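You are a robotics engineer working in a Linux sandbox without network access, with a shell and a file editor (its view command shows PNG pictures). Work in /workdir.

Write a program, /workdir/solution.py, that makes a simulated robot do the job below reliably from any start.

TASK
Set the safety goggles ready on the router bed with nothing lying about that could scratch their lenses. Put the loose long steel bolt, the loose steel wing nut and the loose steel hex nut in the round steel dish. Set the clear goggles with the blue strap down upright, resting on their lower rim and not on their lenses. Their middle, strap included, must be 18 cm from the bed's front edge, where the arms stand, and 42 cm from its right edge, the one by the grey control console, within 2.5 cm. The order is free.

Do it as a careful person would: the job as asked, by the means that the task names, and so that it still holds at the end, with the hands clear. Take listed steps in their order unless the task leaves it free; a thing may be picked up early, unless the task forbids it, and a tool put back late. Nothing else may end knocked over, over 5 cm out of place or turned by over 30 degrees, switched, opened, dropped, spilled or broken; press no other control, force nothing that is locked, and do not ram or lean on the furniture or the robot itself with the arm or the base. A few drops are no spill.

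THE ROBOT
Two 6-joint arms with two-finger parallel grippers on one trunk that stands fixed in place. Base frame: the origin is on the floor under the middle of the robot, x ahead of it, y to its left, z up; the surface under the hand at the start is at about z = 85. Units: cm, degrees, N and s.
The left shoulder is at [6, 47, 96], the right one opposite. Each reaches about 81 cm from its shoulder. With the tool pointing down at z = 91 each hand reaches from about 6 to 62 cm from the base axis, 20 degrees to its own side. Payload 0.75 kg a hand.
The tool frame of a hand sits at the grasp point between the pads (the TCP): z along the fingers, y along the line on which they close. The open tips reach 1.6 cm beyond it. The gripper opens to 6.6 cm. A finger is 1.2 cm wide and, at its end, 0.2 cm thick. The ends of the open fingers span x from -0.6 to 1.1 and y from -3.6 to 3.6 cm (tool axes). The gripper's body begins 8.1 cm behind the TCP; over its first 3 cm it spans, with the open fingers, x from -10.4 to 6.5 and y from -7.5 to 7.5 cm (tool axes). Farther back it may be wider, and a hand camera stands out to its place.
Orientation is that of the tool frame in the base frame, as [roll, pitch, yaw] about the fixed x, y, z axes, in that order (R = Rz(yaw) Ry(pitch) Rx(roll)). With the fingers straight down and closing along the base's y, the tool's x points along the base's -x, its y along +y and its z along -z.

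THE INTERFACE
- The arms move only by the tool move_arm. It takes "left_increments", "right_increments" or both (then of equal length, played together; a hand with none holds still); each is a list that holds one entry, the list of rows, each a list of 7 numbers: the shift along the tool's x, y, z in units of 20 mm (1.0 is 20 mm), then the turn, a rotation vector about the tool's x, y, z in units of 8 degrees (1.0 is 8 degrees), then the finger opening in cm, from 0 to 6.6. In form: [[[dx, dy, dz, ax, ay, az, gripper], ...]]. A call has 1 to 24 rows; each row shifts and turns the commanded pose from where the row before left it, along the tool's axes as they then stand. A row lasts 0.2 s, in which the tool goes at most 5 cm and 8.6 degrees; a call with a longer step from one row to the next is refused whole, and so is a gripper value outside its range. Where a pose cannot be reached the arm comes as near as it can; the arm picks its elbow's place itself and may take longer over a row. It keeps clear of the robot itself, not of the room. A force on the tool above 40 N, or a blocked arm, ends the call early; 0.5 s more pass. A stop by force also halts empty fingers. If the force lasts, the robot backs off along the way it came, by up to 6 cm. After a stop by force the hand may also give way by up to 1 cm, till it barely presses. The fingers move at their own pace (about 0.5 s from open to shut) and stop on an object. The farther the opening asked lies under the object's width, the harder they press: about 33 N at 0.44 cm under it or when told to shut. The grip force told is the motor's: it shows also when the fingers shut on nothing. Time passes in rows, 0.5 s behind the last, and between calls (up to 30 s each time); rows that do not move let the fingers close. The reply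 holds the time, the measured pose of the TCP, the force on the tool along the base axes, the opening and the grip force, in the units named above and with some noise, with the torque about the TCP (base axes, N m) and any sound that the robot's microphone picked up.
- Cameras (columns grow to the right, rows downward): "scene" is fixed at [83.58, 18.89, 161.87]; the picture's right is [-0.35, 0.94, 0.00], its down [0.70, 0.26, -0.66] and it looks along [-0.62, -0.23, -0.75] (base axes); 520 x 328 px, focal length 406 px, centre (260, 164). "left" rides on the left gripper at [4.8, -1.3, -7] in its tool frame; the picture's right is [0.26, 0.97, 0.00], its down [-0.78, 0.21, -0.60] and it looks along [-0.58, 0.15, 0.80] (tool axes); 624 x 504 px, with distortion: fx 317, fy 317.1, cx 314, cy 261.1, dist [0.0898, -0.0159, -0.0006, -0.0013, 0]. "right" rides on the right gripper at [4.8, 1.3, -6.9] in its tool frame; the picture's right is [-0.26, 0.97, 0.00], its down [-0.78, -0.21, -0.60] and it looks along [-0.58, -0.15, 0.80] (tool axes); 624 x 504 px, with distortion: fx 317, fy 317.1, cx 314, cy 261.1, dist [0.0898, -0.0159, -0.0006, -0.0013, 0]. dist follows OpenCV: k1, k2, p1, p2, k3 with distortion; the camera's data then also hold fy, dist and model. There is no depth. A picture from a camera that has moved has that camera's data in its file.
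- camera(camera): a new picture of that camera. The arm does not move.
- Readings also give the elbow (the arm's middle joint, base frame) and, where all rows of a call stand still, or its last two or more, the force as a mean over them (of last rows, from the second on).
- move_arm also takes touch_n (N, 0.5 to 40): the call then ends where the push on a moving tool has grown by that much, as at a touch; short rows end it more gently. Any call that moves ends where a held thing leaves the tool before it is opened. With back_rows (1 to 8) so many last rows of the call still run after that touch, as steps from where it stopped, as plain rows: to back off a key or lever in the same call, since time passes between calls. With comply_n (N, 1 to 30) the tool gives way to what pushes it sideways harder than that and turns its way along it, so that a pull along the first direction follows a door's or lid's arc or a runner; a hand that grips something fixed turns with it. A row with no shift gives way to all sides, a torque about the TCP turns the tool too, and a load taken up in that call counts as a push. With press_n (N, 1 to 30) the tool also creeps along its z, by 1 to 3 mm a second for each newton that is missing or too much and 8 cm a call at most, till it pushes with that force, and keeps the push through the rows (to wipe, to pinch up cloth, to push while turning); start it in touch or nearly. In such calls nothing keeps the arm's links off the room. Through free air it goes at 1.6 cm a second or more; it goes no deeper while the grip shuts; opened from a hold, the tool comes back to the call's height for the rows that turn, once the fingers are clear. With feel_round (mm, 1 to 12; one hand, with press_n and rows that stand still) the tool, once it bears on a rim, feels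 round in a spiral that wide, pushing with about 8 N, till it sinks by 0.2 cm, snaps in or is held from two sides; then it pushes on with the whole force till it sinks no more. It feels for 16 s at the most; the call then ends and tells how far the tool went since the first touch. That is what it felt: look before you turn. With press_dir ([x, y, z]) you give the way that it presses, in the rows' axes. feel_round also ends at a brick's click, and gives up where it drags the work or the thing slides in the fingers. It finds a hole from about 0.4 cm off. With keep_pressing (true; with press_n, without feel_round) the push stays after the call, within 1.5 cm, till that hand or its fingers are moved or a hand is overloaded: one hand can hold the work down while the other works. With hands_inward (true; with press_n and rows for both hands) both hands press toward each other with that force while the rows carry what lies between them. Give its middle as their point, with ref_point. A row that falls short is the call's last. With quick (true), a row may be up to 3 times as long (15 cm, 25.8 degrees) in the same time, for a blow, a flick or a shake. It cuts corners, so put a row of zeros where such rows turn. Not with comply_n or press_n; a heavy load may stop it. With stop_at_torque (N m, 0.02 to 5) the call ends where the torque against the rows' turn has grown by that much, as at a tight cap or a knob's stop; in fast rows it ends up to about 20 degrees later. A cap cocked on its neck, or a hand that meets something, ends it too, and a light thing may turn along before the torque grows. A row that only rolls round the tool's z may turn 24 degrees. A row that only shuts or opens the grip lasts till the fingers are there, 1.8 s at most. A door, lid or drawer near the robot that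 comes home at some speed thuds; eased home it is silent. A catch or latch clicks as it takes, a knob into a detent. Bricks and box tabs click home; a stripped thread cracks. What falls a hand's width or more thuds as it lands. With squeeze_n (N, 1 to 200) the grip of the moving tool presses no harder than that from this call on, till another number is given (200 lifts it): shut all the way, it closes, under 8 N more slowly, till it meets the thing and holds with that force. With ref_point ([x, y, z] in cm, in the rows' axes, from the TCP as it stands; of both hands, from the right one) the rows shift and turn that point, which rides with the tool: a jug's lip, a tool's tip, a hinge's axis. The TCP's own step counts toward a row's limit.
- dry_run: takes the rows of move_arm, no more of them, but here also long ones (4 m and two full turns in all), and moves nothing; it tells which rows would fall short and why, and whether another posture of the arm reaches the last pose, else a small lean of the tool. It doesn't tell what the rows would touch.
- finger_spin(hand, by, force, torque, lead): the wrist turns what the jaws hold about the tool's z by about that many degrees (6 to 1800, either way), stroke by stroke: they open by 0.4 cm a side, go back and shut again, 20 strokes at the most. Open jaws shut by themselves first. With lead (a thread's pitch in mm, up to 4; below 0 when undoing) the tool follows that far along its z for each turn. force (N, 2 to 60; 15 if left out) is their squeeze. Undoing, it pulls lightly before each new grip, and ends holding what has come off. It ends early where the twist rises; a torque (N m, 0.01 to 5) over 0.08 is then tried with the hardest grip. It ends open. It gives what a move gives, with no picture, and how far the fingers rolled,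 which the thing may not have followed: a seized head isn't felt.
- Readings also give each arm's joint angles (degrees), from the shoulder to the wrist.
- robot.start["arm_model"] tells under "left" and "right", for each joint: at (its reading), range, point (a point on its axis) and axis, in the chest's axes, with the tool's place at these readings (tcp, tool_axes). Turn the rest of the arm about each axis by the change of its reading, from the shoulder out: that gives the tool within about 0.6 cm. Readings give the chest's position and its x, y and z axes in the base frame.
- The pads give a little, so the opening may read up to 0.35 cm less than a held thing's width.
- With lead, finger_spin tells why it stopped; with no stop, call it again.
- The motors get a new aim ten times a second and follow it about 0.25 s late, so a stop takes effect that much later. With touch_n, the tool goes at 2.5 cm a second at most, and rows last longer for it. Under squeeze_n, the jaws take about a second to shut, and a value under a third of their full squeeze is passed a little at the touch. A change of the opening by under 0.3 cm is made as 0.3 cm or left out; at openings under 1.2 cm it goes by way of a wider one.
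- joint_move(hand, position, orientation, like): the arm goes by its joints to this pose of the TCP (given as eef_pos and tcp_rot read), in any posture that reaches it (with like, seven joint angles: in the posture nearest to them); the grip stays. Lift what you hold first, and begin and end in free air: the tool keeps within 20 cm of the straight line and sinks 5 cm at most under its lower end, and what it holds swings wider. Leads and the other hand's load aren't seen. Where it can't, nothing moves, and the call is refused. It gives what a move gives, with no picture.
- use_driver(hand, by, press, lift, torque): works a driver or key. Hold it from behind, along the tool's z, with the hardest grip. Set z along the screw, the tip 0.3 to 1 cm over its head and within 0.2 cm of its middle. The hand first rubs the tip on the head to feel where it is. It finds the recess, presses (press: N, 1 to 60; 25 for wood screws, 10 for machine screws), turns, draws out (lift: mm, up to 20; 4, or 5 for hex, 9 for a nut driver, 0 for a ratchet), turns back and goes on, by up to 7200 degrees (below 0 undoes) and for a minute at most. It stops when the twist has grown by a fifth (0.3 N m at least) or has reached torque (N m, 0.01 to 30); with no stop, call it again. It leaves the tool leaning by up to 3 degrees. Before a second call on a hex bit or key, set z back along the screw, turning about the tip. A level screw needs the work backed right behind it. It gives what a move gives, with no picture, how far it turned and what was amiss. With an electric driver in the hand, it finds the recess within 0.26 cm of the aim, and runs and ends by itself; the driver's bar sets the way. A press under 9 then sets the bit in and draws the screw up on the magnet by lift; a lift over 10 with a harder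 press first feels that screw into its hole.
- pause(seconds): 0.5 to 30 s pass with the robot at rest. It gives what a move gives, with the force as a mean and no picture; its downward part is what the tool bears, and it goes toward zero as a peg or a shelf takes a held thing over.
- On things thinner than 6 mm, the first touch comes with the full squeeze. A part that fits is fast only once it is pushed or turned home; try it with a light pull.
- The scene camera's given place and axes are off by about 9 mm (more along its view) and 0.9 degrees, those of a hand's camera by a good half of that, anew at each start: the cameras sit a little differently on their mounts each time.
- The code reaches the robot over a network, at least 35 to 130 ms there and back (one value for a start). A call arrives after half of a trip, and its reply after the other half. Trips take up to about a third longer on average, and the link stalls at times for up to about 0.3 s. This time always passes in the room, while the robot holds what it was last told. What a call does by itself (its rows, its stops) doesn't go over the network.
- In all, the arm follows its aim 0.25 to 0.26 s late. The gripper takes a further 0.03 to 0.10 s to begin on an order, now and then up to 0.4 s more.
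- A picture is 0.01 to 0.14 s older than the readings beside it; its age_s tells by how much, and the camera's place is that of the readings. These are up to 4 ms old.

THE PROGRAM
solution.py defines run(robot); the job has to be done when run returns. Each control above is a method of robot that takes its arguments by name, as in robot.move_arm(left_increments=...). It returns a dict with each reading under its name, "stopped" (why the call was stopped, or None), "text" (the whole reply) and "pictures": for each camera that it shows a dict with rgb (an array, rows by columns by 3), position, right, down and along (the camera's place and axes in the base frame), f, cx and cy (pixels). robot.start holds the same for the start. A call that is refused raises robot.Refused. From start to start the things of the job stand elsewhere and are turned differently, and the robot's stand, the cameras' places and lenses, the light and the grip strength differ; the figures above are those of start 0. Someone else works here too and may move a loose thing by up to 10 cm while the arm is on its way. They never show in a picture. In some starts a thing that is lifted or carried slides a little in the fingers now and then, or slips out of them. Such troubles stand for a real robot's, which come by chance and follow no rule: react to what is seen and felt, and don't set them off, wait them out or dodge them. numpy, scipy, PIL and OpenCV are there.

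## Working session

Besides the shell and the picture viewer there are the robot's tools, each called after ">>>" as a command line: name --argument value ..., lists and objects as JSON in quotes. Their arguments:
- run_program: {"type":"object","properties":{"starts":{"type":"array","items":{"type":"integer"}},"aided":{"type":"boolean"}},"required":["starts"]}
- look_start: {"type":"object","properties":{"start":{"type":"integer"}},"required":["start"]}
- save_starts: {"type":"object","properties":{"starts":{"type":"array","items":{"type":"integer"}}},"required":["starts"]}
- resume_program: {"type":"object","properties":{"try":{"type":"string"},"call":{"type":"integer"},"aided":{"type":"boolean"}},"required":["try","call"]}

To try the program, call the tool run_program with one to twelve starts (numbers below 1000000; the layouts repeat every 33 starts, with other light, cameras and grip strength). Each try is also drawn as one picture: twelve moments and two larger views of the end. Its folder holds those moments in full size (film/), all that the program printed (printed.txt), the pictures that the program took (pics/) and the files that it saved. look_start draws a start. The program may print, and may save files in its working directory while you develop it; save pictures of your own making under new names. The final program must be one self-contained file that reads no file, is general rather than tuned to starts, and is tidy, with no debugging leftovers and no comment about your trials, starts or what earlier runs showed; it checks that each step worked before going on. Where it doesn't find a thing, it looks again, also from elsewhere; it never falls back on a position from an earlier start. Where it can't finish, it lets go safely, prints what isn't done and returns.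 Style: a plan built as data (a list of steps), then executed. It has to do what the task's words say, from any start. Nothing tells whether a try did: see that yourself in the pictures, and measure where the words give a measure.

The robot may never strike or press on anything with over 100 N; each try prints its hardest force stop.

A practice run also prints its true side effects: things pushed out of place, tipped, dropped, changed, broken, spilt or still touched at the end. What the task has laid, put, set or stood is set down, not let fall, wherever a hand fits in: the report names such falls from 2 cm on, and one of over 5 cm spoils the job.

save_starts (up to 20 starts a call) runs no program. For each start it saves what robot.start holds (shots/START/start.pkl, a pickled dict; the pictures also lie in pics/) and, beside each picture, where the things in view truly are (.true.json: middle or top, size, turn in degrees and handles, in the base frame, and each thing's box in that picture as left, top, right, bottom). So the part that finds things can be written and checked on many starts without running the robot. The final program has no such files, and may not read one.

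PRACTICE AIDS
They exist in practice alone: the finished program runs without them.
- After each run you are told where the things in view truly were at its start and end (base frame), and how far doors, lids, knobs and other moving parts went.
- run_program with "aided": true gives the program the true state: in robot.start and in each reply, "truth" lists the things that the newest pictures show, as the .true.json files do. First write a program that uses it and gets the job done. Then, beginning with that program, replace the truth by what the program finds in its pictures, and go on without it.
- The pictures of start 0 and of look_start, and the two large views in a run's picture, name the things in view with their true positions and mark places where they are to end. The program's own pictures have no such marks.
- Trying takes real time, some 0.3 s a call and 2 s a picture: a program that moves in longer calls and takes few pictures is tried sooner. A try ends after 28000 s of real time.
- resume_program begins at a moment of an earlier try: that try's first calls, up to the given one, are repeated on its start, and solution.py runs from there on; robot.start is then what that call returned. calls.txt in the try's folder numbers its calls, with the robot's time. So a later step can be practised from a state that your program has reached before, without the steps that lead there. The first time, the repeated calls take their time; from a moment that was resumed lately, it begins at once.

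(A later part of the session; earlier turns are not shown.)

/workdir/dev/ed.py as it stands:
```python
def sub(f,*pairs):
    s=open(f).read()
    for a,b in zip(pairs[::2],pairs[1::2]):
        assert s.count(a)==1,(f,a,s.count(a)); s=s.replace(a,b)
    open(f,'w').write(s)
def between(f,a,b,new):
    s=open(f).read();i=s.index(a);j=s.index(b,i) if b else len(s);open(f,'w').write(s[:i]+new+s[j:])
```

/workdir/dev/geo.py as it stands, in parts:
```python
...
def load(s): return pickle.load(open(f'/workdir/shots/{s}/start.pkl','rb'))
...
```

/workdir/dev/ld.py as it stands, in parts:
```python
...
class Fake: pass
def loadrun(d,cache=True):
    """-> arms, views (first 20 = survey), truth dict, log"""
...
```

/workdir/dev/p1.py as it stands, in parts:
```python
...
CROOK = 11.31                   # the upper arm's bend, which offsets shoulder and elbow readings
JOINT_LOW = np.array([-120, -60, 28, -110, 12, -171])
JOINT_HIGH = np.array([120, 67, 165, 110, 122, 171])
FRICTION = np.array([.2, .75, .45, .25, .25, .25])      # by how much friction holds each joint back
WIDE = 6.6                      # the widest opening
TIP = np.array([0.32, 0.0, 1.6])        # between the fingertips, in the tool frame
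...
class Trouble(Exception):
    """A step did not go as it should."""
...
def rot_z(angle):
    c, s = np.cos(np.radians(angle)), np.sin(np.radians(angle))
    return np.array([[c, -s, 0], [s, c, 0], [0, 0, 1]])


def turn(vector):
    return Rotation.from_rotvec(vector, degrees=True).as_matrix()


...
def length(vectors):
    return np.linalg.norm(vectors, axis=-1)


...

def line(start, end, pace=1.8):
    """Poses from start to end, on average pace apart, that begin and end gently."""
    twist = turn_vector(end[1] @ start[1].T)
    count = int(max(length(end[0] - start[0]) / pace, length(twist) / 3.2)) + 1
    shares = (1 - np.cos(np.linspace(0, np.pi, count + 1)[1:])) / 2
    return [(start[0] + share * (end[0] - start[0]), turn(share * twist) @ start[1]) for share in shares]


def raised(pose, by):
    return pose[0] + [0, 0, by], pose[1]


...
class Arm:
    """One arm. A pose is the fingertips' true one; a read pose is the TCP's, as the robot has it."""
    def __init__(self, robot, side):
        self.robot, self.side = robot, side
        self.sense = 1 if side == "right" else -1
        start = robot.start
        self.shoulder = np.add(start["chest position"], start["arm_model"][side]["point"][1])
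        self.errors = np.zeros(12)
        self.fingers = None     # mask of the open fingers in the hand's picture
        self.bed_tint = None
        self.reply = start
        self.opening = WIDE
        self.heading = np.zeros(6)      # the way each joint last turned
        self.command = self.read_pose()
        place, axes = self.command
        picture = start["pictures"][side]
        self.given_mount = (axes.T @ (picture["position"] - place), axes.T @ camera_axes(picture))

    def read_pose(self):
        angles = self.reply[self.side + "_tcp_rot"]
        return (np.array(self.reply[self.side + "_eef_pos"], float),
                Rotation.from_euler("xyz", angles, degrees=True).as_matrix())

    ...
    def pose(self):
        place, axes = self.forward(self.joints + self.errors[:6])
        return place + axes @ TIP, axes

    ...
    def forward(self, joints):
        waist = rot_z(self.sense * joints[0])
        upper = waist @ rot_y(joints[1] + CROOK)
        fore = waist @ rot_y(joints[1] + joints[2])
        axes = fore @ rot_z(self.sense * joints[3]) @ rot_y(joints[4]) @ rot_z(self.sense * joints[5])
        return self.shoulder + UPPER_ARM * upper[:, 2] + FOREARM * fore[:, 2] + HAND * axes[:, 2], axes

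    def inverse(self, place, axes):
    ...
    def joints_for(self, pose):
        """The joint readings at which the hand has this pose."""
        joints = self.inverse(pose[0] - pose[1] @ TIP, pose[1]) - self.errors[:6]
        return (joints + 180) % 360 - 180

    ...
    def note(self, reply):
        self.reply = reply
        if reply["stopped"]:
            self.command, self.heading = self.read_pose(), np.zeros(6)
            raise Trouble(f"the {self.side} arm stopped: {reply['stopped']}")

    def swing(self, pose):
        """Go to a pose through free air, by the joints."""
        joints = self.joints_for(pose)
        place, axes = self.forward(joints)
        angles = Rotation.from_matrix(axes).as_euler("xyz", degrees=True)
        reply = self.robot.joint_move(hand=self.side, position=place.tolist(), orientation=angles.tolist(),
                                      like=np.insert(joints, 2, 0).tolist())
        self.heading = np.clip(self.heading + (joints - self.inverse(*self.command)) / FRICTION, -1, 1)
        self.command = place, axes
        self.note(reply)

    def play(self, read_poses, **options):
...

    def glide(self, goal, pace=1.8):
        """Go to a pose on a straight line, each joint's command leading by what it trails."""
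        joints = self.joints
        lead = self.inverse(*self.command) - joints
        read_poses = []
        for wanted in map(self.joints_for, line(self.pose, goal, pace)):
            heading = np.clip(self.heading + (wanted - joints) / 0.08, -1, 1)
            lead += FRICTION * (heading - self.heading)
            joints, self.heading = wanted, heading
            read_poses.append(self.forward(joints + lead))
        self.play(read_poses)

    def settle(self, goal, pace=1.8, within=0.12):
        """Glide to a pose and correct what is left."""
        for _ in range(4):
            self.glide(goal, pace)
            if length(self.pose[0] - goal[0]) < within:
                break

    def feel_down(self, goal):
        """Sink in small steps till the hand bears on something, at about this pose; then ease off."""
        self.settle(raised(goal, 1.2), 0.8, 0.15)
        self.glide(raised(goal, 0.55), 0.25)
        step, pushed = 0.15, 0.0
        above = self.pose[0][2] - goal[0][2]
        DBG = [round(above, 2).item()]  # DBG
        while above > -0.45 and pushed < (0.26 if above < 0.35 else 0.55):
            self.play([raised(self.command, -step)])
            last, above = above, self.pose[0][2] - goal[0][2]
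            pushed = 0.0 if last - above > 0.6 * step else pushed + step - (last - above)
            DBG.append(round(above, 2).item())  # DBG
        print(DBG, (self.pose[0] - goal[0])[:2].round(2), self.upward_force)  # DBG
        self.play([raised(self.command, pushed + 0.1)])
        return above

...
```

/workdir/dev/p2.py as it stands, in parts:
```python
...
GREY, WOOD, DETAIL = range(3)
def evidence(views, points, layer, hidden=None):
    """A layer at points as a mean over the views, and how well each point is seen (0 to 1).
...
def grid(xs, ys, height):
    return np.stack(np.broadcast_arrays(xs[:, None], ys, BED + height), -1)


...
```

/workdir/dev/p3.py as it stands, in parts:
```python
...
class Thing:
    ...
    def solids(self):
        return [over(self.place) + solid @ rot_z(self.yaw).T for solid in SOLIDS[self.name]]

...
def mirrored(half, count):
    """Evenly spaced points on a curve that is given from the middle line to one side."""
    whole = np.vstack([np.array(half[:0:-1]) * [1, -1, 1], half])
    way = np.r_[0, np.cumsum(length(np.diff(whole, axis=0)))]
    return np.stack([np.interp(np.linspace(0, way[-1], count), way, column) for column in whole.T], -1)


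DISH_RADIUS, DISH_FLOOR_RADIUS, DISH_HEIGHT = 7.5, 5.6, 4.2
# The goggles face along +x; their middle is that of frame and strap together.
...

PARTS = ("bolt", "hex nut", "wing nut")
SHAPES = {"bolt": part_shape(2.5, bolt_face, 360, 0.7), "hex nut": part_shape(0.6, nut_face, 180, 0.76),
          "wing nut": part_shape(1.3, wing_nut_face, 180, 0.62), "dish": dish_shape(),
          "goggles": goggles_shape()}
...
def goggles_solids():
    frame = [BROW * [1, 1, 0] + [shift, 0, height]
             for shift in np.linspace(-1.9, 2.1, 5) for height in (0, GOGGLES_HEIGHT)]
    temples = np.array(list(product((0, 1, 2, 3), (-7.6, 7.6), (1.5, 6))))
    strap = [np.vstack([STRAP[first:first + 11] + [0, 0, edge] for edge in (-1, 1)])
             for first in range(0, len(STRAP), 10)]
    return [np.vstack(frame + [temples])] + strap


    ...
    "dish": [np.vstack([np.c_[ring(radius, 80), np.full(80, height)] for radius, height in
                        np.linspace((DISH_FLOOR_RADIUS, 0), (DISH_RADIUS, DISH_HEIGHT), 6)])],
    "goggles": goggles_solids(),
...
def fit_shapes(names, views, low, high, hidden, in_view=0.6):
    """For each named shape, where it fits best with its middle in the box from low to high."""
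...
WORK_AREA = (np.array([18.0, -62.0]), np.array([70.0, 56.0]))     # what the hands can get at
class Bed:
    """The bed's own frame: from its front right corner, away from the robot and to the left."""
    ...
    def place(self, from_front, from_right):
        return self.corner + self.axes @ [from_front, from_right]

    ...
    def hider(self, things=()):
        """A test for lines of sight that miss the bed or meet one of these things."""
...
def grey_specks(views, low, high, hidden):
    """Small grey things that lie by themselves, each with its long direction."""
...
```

View /workdir/dev/m.png

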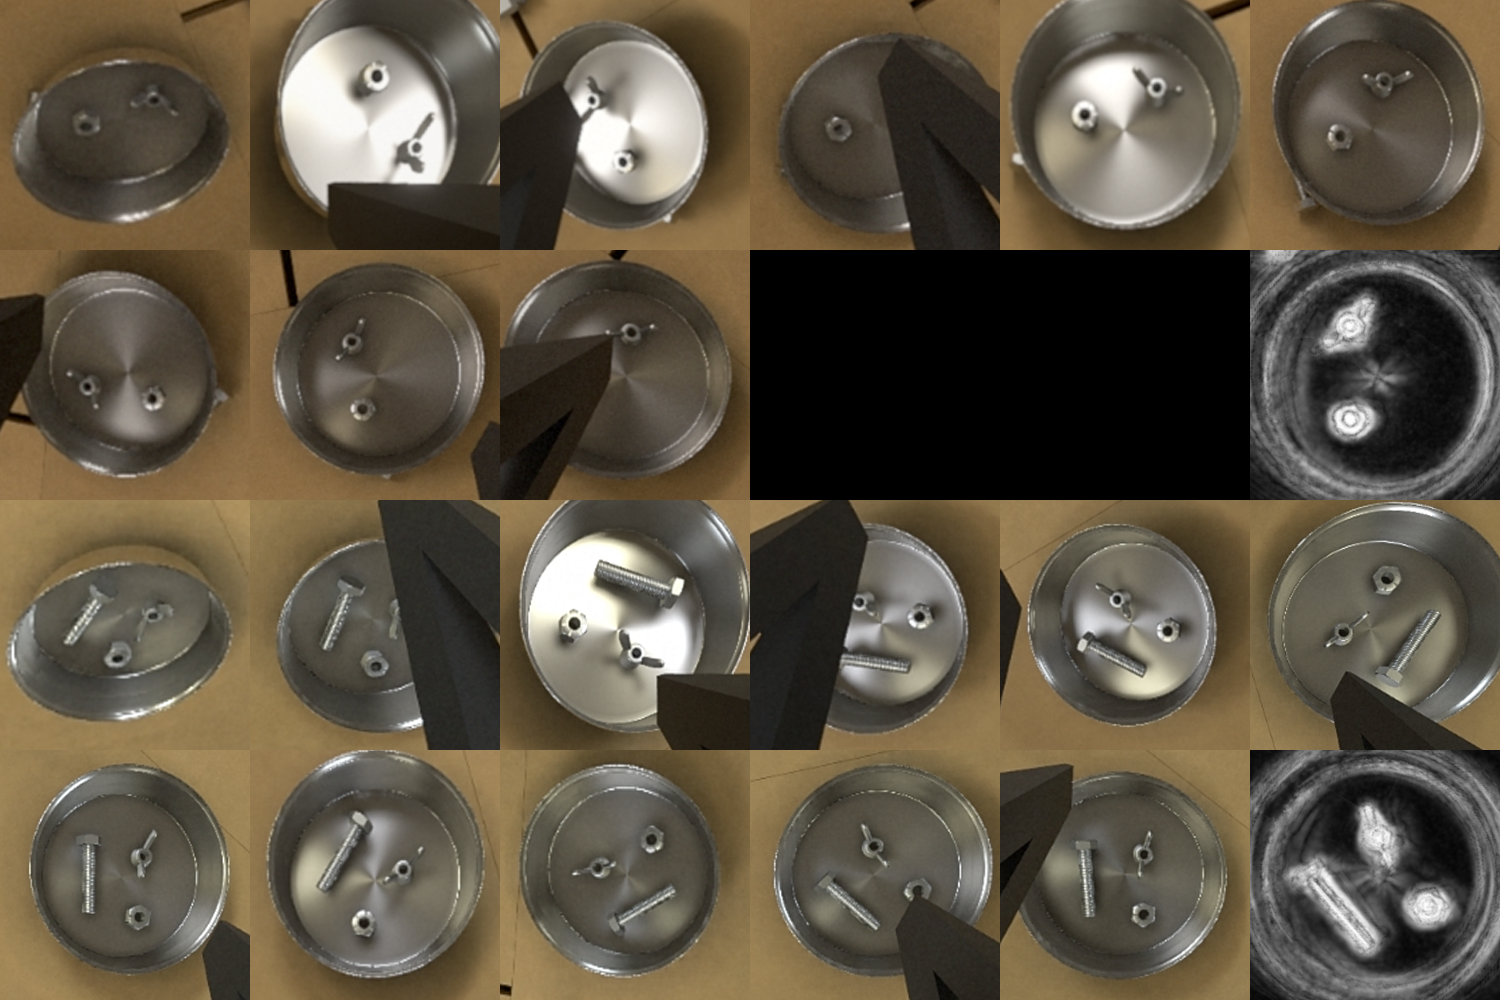

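```bash
cd /workdir/dev && cat > e16.py <<'E'
from ld import *
s=lambda x:np.sin(np.radians(x))
ALL=[]
for d in ('007_start0','008_start3','008_start30','008_start5'):
    st,log=pickle.load(open('/workdir/runs/'+d+'/log.pkl','rb')); rb=Fake(); rb.start=st
    for side in('left','right'):
        a=Arm(rb,side);X=[];last=a.joints
        for n,k,r in log:
            if n=='joint_move' and k['hand']==side:
                a.command=a.forward(np.delete(k['like'],2));a.reply=r;last=a.joints
            elif n=='move_arm' and side+'_increments' in k:
                p,R=a.command;Q=[a.inverse(p,R)]
                for row in k[side+'_increments'][0]:
                    row=np.array(row);p=p+R@row[:3]*2;R=R@turn(row[3:6]*8);Q.append(a.inverse(p,R))
                a.command=p,R;a.reply=r;q=a.joints
                if r['stopped']: a.command=a.read_pose()
                elif len(Q)>3 and p[2]>87.9: X.append((Q[-1]-q,np.sign(Q[-1]-Q[-3])*(abs(Q[-1]-Q[-3])>.25)*(abs(q-last)>1),q))
                last=q
        L,S,Q=map(np.array,zip(*X));ALL+=X;out=[]
        for j in range(6):
            m=S[:,j]!=0;A=np.c_[S[:,j],np.ones(len(S))]
            co=np.linalg.lstsq(A[m],L[m,j],rcond=None)[0]; out.append('%.2f%+.2f~%.2f'%(*co,np.std(A[m]@co-L[m,j])))
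        print(d,side,len(X),*out)
L,S,Q=map(np.array,zip(*ALL))
up,fo=s(Q[:,1]+CROOK),s(Q[:,1]+Q[:,2])
for j in(1,2):
    m=S[:,j]!=0;A=np.c_[S[:,j],S[:,j]*up,np.ones(len(S)),up,fo];co=np.linalg.lstsq(A[m],L[m,j],rcond=None)[0];print(j,co,np.std(A[m]@co-L[m,j]))
    for sg in(1,-1):
        print(sg,[ '%d:%.2f~%.2f'%(b,L[mm,j].mean(),L[mm,j].std()) for b in range(-20,70,10) if (mm:=(S[:,j]==sg)&(abs(Q[:,1]-b)<5)).sum()>1])
E
python3 e16.py
```

```text
007_start0 left 90 0.23-0.00~0.10 0.93-1.20~0.42 0.53-0.38~0.32 0.23+0.08~0.15 0.33-0.07~0.26 0.20-0.11~0.25
007_start0 right 10 0.09-0.09~0.00 0.94-1.11~0.17 0.42-0.43~0.11 0.00+0.00~nan 0.26+0.09~0.13 0.14-0.14~0.00
008_start3 left 32 0.13+0.13~0.05 1.05-1.50~0.59 0.61-0.33~0.35 0.00+0.00~nan 0.27-0.15~0.29 0.09+0.09~0.00
008_start3 right 10 0.07-0.07~0.00 0.74-1.85~0.00 0.22+0.16~0.56 0.00+0.00~nan 0.11-0.43~0.32 0.17-0.17~0.00
008_start30 left 19 0.06+0.06~0.04 0.96-1.15~0.12 0.43-0.48~0.25 0.00+0.00~nan 0.22+0.06~0.23 0.41+0.08~0.12
008_start30 right 27 0.24+0.05~0.01 0.92-1.52~0.33 0.53-0.22~0.52 0.00+0.00~nan 0.29-0.16~0.35 0.32+0.15~0.11
008_start5 left 31 0.07+0.07~0.06 1.19-1.43~0.24 0.41-0.27~0.22 0.15-0.15~0.00 0.28-0.09~0.19 0.28+0.28~0.00
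008_start5 right 8 0.03-0.03~0.00 0.83-0.97~0.17 0.60-0.65~0.03 0.00+0.00~nan 0.43+0.35~0.02 0.01-0.01~0.00
1 [ 0.69  0.7   0.04 -1.05 -0.91] 0.2851299844891895
1 ['-10:-0.09~0.21', '0:-0.05~0.22', '10:-0.17~0.17', '20:-0.31~0.28', '30:-0.37~0.59', '40:-0.27~0.21', '50:-0.53~0.23', '60:-0.36~0.26']
-1 ['-10:-1.52~0.17', '0:-1.83~0.14', '10:-2.23~0.09', '20:-2.33~0.17', '30:-2.62~0.06', '40:-2.99~0.19', '50:-3.01~0.16']
2 [ 0.49  0.01 -0.59 -0.08  0.3 ] 0.3628256476948781
1 ['-10:0.21~0.10', '0:0.12~0.20', '10:0.16~0.33', '20:0.16~0.25', '30:0.07~0.22', '40:0.20~0.39', '50:0.17~0.41', '60:0.17~0.40']
-1 ['-10:-0.88~0.19', '0:-0.97~0.18', '10:-0.70~0.23', '20:-0.78~0.16', '30:-0.90~0.34', '40:-1.05~0.28', '50:-0.75~0.58', '60:-1.05~0.66']
numpy/_core/_methods.py:222: RuntimeWarning: Degrees of freedom <= 0 for slice
  ret = _var(a, axis=axis, dtype=dtype, out=out, ddof=ddof,
numpy/_core/_methods.py:180: RuntimeWarning: invalid value encountered in divide
  arrmean = um.true_divide(arrmean, div, out=arrmean,
numpy/_core/_methods.py:214: RuntimeWarning: invalid value encountered in scalar divide
  ret = ret.dtype.type(ret / rcount)
```

```bash
cd /workdir/dev && python3 - <<'E'
from ed import *
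sub('p1.py','''FRICTION = np.array([.2, .75, .45, .25, .25, .25])      # by how much friction holds each joint back
''','''# A turning joint trails its command by its sag and by its friction, the shoulder more when it is out far.
SAG, FRICTION = np.array([0, -.97, -.37, 0, 0, 0]), np.array([.2, .8, .45, .22, .22, .22])
''','''        self.heading = np.zeros(6)      # the way each joint last turned
''','','self.command, self.heading = self.read_pose(), np.zeros(6)','self.command = self.read_pose()',
'''        self.heading = np.clip(self.heading + (joints - self.inverse(*self.command)) / FRICTION, -1, 1)
''','','[-120, -60, 28,','[-120, -60, 32,')
between('p1.py','    def glide','    def feel_down','''    def glide(self, goal, pace=1.8):
        """Go to a pose on a straight line, each joint's command leading by what the joint trails."""
        path = np.array([self.joints] + [self.joints_for(pose) for pose in line(self.pose, goal, pace)])
        loads = 1 + path * [0, 1 / 65, 0, 0, 0, 0]
        drag = ((self.inverse(*self.command) - path[0]) / loads[0] - SAG) / FRICTION
        read_poses = []
        for last, joints, load in zip(path, path[1:], loads[1:]):
            drag = np.clip(drag + (joints - last) / 0.08, np.minimum(drag, -1), np.maximum(drag, 1))
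            read_poses.append(self.forward(joints + load * (SAG + FRICTION * drag)))
        self.play(read_poses)

    def settle(self, goal, pace, within):
        """Glide to a pose and correct what is left, unless the hand has come down on something."""
        for _ in range(4):
            self.glide(goal, pace)
            if length(self.pose[0] - goal[0]) < within:
                break
            if self.upward_force > 16:
                raise Trouble(f"the {self.side} hand came down on something")

''')
sub('p1.py','self.settle(raised(goal, 1.2), 0.8, 0.15)','self.settle(raised(goal, 1.5), 0.8, 0.15)','def line(start, end, pace=1.8):','def line(start, end, pace):','def glide(self, goal, pace=1.8):','def glide(self, goal, pace=1.2):','length(twist) / 3.2','length(twist) / 2.8')
sub('p3.py','DISH_RADIUS, DISH_FLOOR_RADIUS, DISH_HEIGHT = 7.5, 5.6, 4.2','''DISH_RADIUS, DISH_HEIGHT = 7.5, 4.2
DISH_FLOOR_RADIUS, DISH_FLOOR = 5.6, 1.4        # the bowl stands on a narrow foot''','(DISH_FLOOR_RADIUS, 0), (DISH','(DISH_FLOOR_RADIUS, DISH_FLOOR - 0.4), (DISH',
'''    temples = np.array(list(product((0, 1, 2, 3), (-7.6, 7.6), (1.5, 6))))
''','''    temples = [mirrored([(8.2, 0, height), (7.3, 4.5, height), (5.5, 7.2, height), (0.5, 7.9, height)], 50)
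               for height in (0.8, 6.7)]
''','frame + [temples]','frame + temples','PARTS = ("bolt", "hex nut", "wing nut")','PARTS = ("bolt", "wing nut", "hex nut")        # from large to small')
s=open('p3.py').read().rstrip()+'''


def parts_in_dish(views, dish):
    """The parts that show on the dish's smooth floor."""
    step = 0.15
    offsets = np.arange(-6, 6.01, step)
    points = grid(dish.place[0] + offsets, dish.place[1] + offsets, DISH_FLOOR + 0.9)
    detail, seen = evidence(views, points, DETAIL)
    rings = np.int32(length(points[..., :2] - dish.place) / step)
    plain = np.array([np.percentile(detail[rings == number], 30) for number in range(rings.max() + 1)])
    busy = np.float32(np.clip((detail - np.where(rings > 4 / step, plain[rings], 0.1)) / 0.4, 0, 1)
                      * seen * (rings < DISH_FLOOR_RADIUS / step))
    found = []
    for name in PARTS:
        fits = []
        for yaw in SHAPES[name].yaws:
            face = SHAPES[name].points[SHAPES[name].grey] @ rot_z(yaw).T
            kernel = np.histogram2d(face[:, 0], face[:, 1], np.arange(-22.5, 23) * step)[0] / len(face)
            cover = cv2.filter2D(busy, -1, ndimage.gaussian_filter(kernel, 1), borderType=cv2.BORDER_CONSTANT)
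            fits.append(Thing(name, points.reshape(-1, 3)[cover.argmax(), :2], yaw, cover.max()))
        best = max(fits, key=lambda thing: thing.score)
        found.append(best)
        if best.score > 0.85:
            busy[KDTree(best.solids[0][:, :2]).query(points[..., :2])[0] < 0.65] = 0
    return found, busy, detail


'''
open('p3.py','w').write(s)
E
cat > e17.py <<'E'
from ld import *
ims=[]
for d in ('008_start5','008_start30','008_start3'):
    arms,V,T,log=loadrun(d);bed=Bed(V[:20])
    after=[[V[i+1]] for i in range(len(V)-1) if V[i].gap<2 and length(V[i].place-V[i+1].place)<10]
    for W in [V[:20]]+[V[-20:]]+after:
        if len(W)>1:
            F=fit_shapes(('dish','goggles'),W,np.array([25,-40]),np.array([50,20]),bed.hider());h=bed.hider(F.values())
            for sp in grey_specks(W,*WORK_AREA,h):
                G=fit_shapes(PARTS,W,sp.place-1.2,sp.place+1.2,h);print('   speck',sp.place,np.array([g.score for g in G.values()]))
        f,b,det=parts_in_dish(W,F['dish']);print(d,len(W),[(t.name,(t.place-F['dish'].place).round(1).tolist(),round(float(t.score),2)) for t in f])
        ims.append(cv2.resize(np.uint8(np.vstack([det,b]).clip(0,1)*255),None,fx=2,fy=2))
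ims+=[ims[0]*0]*(16-len(ims))
cv2.imwrite('m.png',np.vstack([np.hstack(ims[:8]),np.hstack(ims[8:16])]))
E
python3 e17.py
```

```text
   speck [25.96 16.14] [0.9  0.54 0.5 ]
   speck [46.58 22.71] [0.33 0.52 0.88]
   speck [ 53.73 -34.93] [0.66 0.48 0.51]
   speck [52.51 10.08] [0.54 0.79 0.7 ]
   speck [ 60.43 -34.9 ] [0.56 0.42 0.51]
008_start5 20 [('bolt', [-1.0, 4.7], 0.54), ('wing nut', [0.3, 5.0], 0.69), ('hex nut', [0.0, 0.2], 0.67)]
   speck [33.85 11.06] [0.63 0.64 0.57]
   speck [ 48.22 -27.29] [0.59 0.54 0.43]
   speck [ 61.04 -34.92] [0.6  0.42 0.54]
008_start5 20 [('bolt', [2.3, 2.9], 0.83), ('wing nut', [3.0, 1.7], 0.99), ('hex nut', [-2.4, 1.5], 0.99)]
008_start5 1 [('bolt', [4.1, 0.9], 0.69), ('wing nut', [3.5, 1.5], 0.96), ('hex nut', [-0.7, 4.8], 0.35)]
008_start5 1 [('bolt', [4.2, 0.8], 0.72), ('wing nut', [3.6, 1.2], 0.96), ('hex nut', [-2.1, 0.9], 0.88)]
   speck [40.3  31.25] [0.91 0.54 0.47]
   speck [39.58 20.24] [0.35 0.53 0.87]
   speck [44.53 -8.78] [0.54 0.64 0.39]
   speck [53.73 -6.93] [0.52 0.76 0.7 ]
008_start30 20 [('bolt', [-0.1, 2.0], 0.4), ('wing nut', [-0.1, 0.2], 0.66), ('hex nut', [-0.1, 0.2], 0.68)]
   speck [ 47.84 -25.04] [0.69 0.66 0.47]
008_start30 20 [('bolt', [-1.8, 2.1], 1.0), ('wing nut', [2.3, -0.1], 0.98), ('hex nut', [-1.9, -3.0], 1.0)]
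008_start30 1 [('bolt', [2.7, 0.2], 0.6), ('wing nut', [2.3, -0.3], 0.91), ('hex nut', [-3.6, 3.5], 0.39)]
008_start30 1 [('bolt', [-1.3, 2.4], 0.93), ('wing nut', [2.6, -0.1], 0.94), ('hex nut', [-0.3, 0.8], 0.25)]
008_start30 1 [('bolt', [-2.1, 2.1], 0.84), ('wing nut', [-2.1, 2.0], 0.9), ('hex nut', [-1.8, -2.8], 0.97)]
calibrated on 931 matches, to 0.36 px
   speck [ 32.59 -13.82] [0.62 0.41 0.45]
   speck [36.47 32.29] [0.35 0.49 0.88]
   speck [43.1  32.44] [0.89 0.54 0.5 ]
   speck [59.48  4.43] [0.5  0.73 0.71]
008_start3 20 [('bolt', [0.6, 2.1], 0.49), ('wing nut', [0.0, 0.2], 0.73), ('hex nut', [0.0, 0.3], 0.77)]
   speck [ 39.71 -31.98] [0.63 0.57 0.47]
   speck [ 41.88 -17.51] [0.37 0.48 0.46]
   speck [59.5   4.42] [0.5  0.73 0.71]
   speck [ 69.11 -59.12] [0.43 0.3  0.22]
008_start3 20 [('bolt', [-1.3, -0.9], 1.0), ('wing nut', [3.3, 0.2], 0.93), ('hex nut', [0.6, 0.8], 0.51)]
008_start3 1 [('bolt', [-1.2, -0.9], 0.82), ('wing nut', [-1.0, -1.2], 0.89), ('hex nut', [-0.6, -4.2], 0.53)]
008_start3 1 [('bolt', [-1.2, -1.6], 0.74), ('wing nut', [3.8, -0.1], 0.84), ('hex nut', [3.6, 0.2], 0.94)]
```

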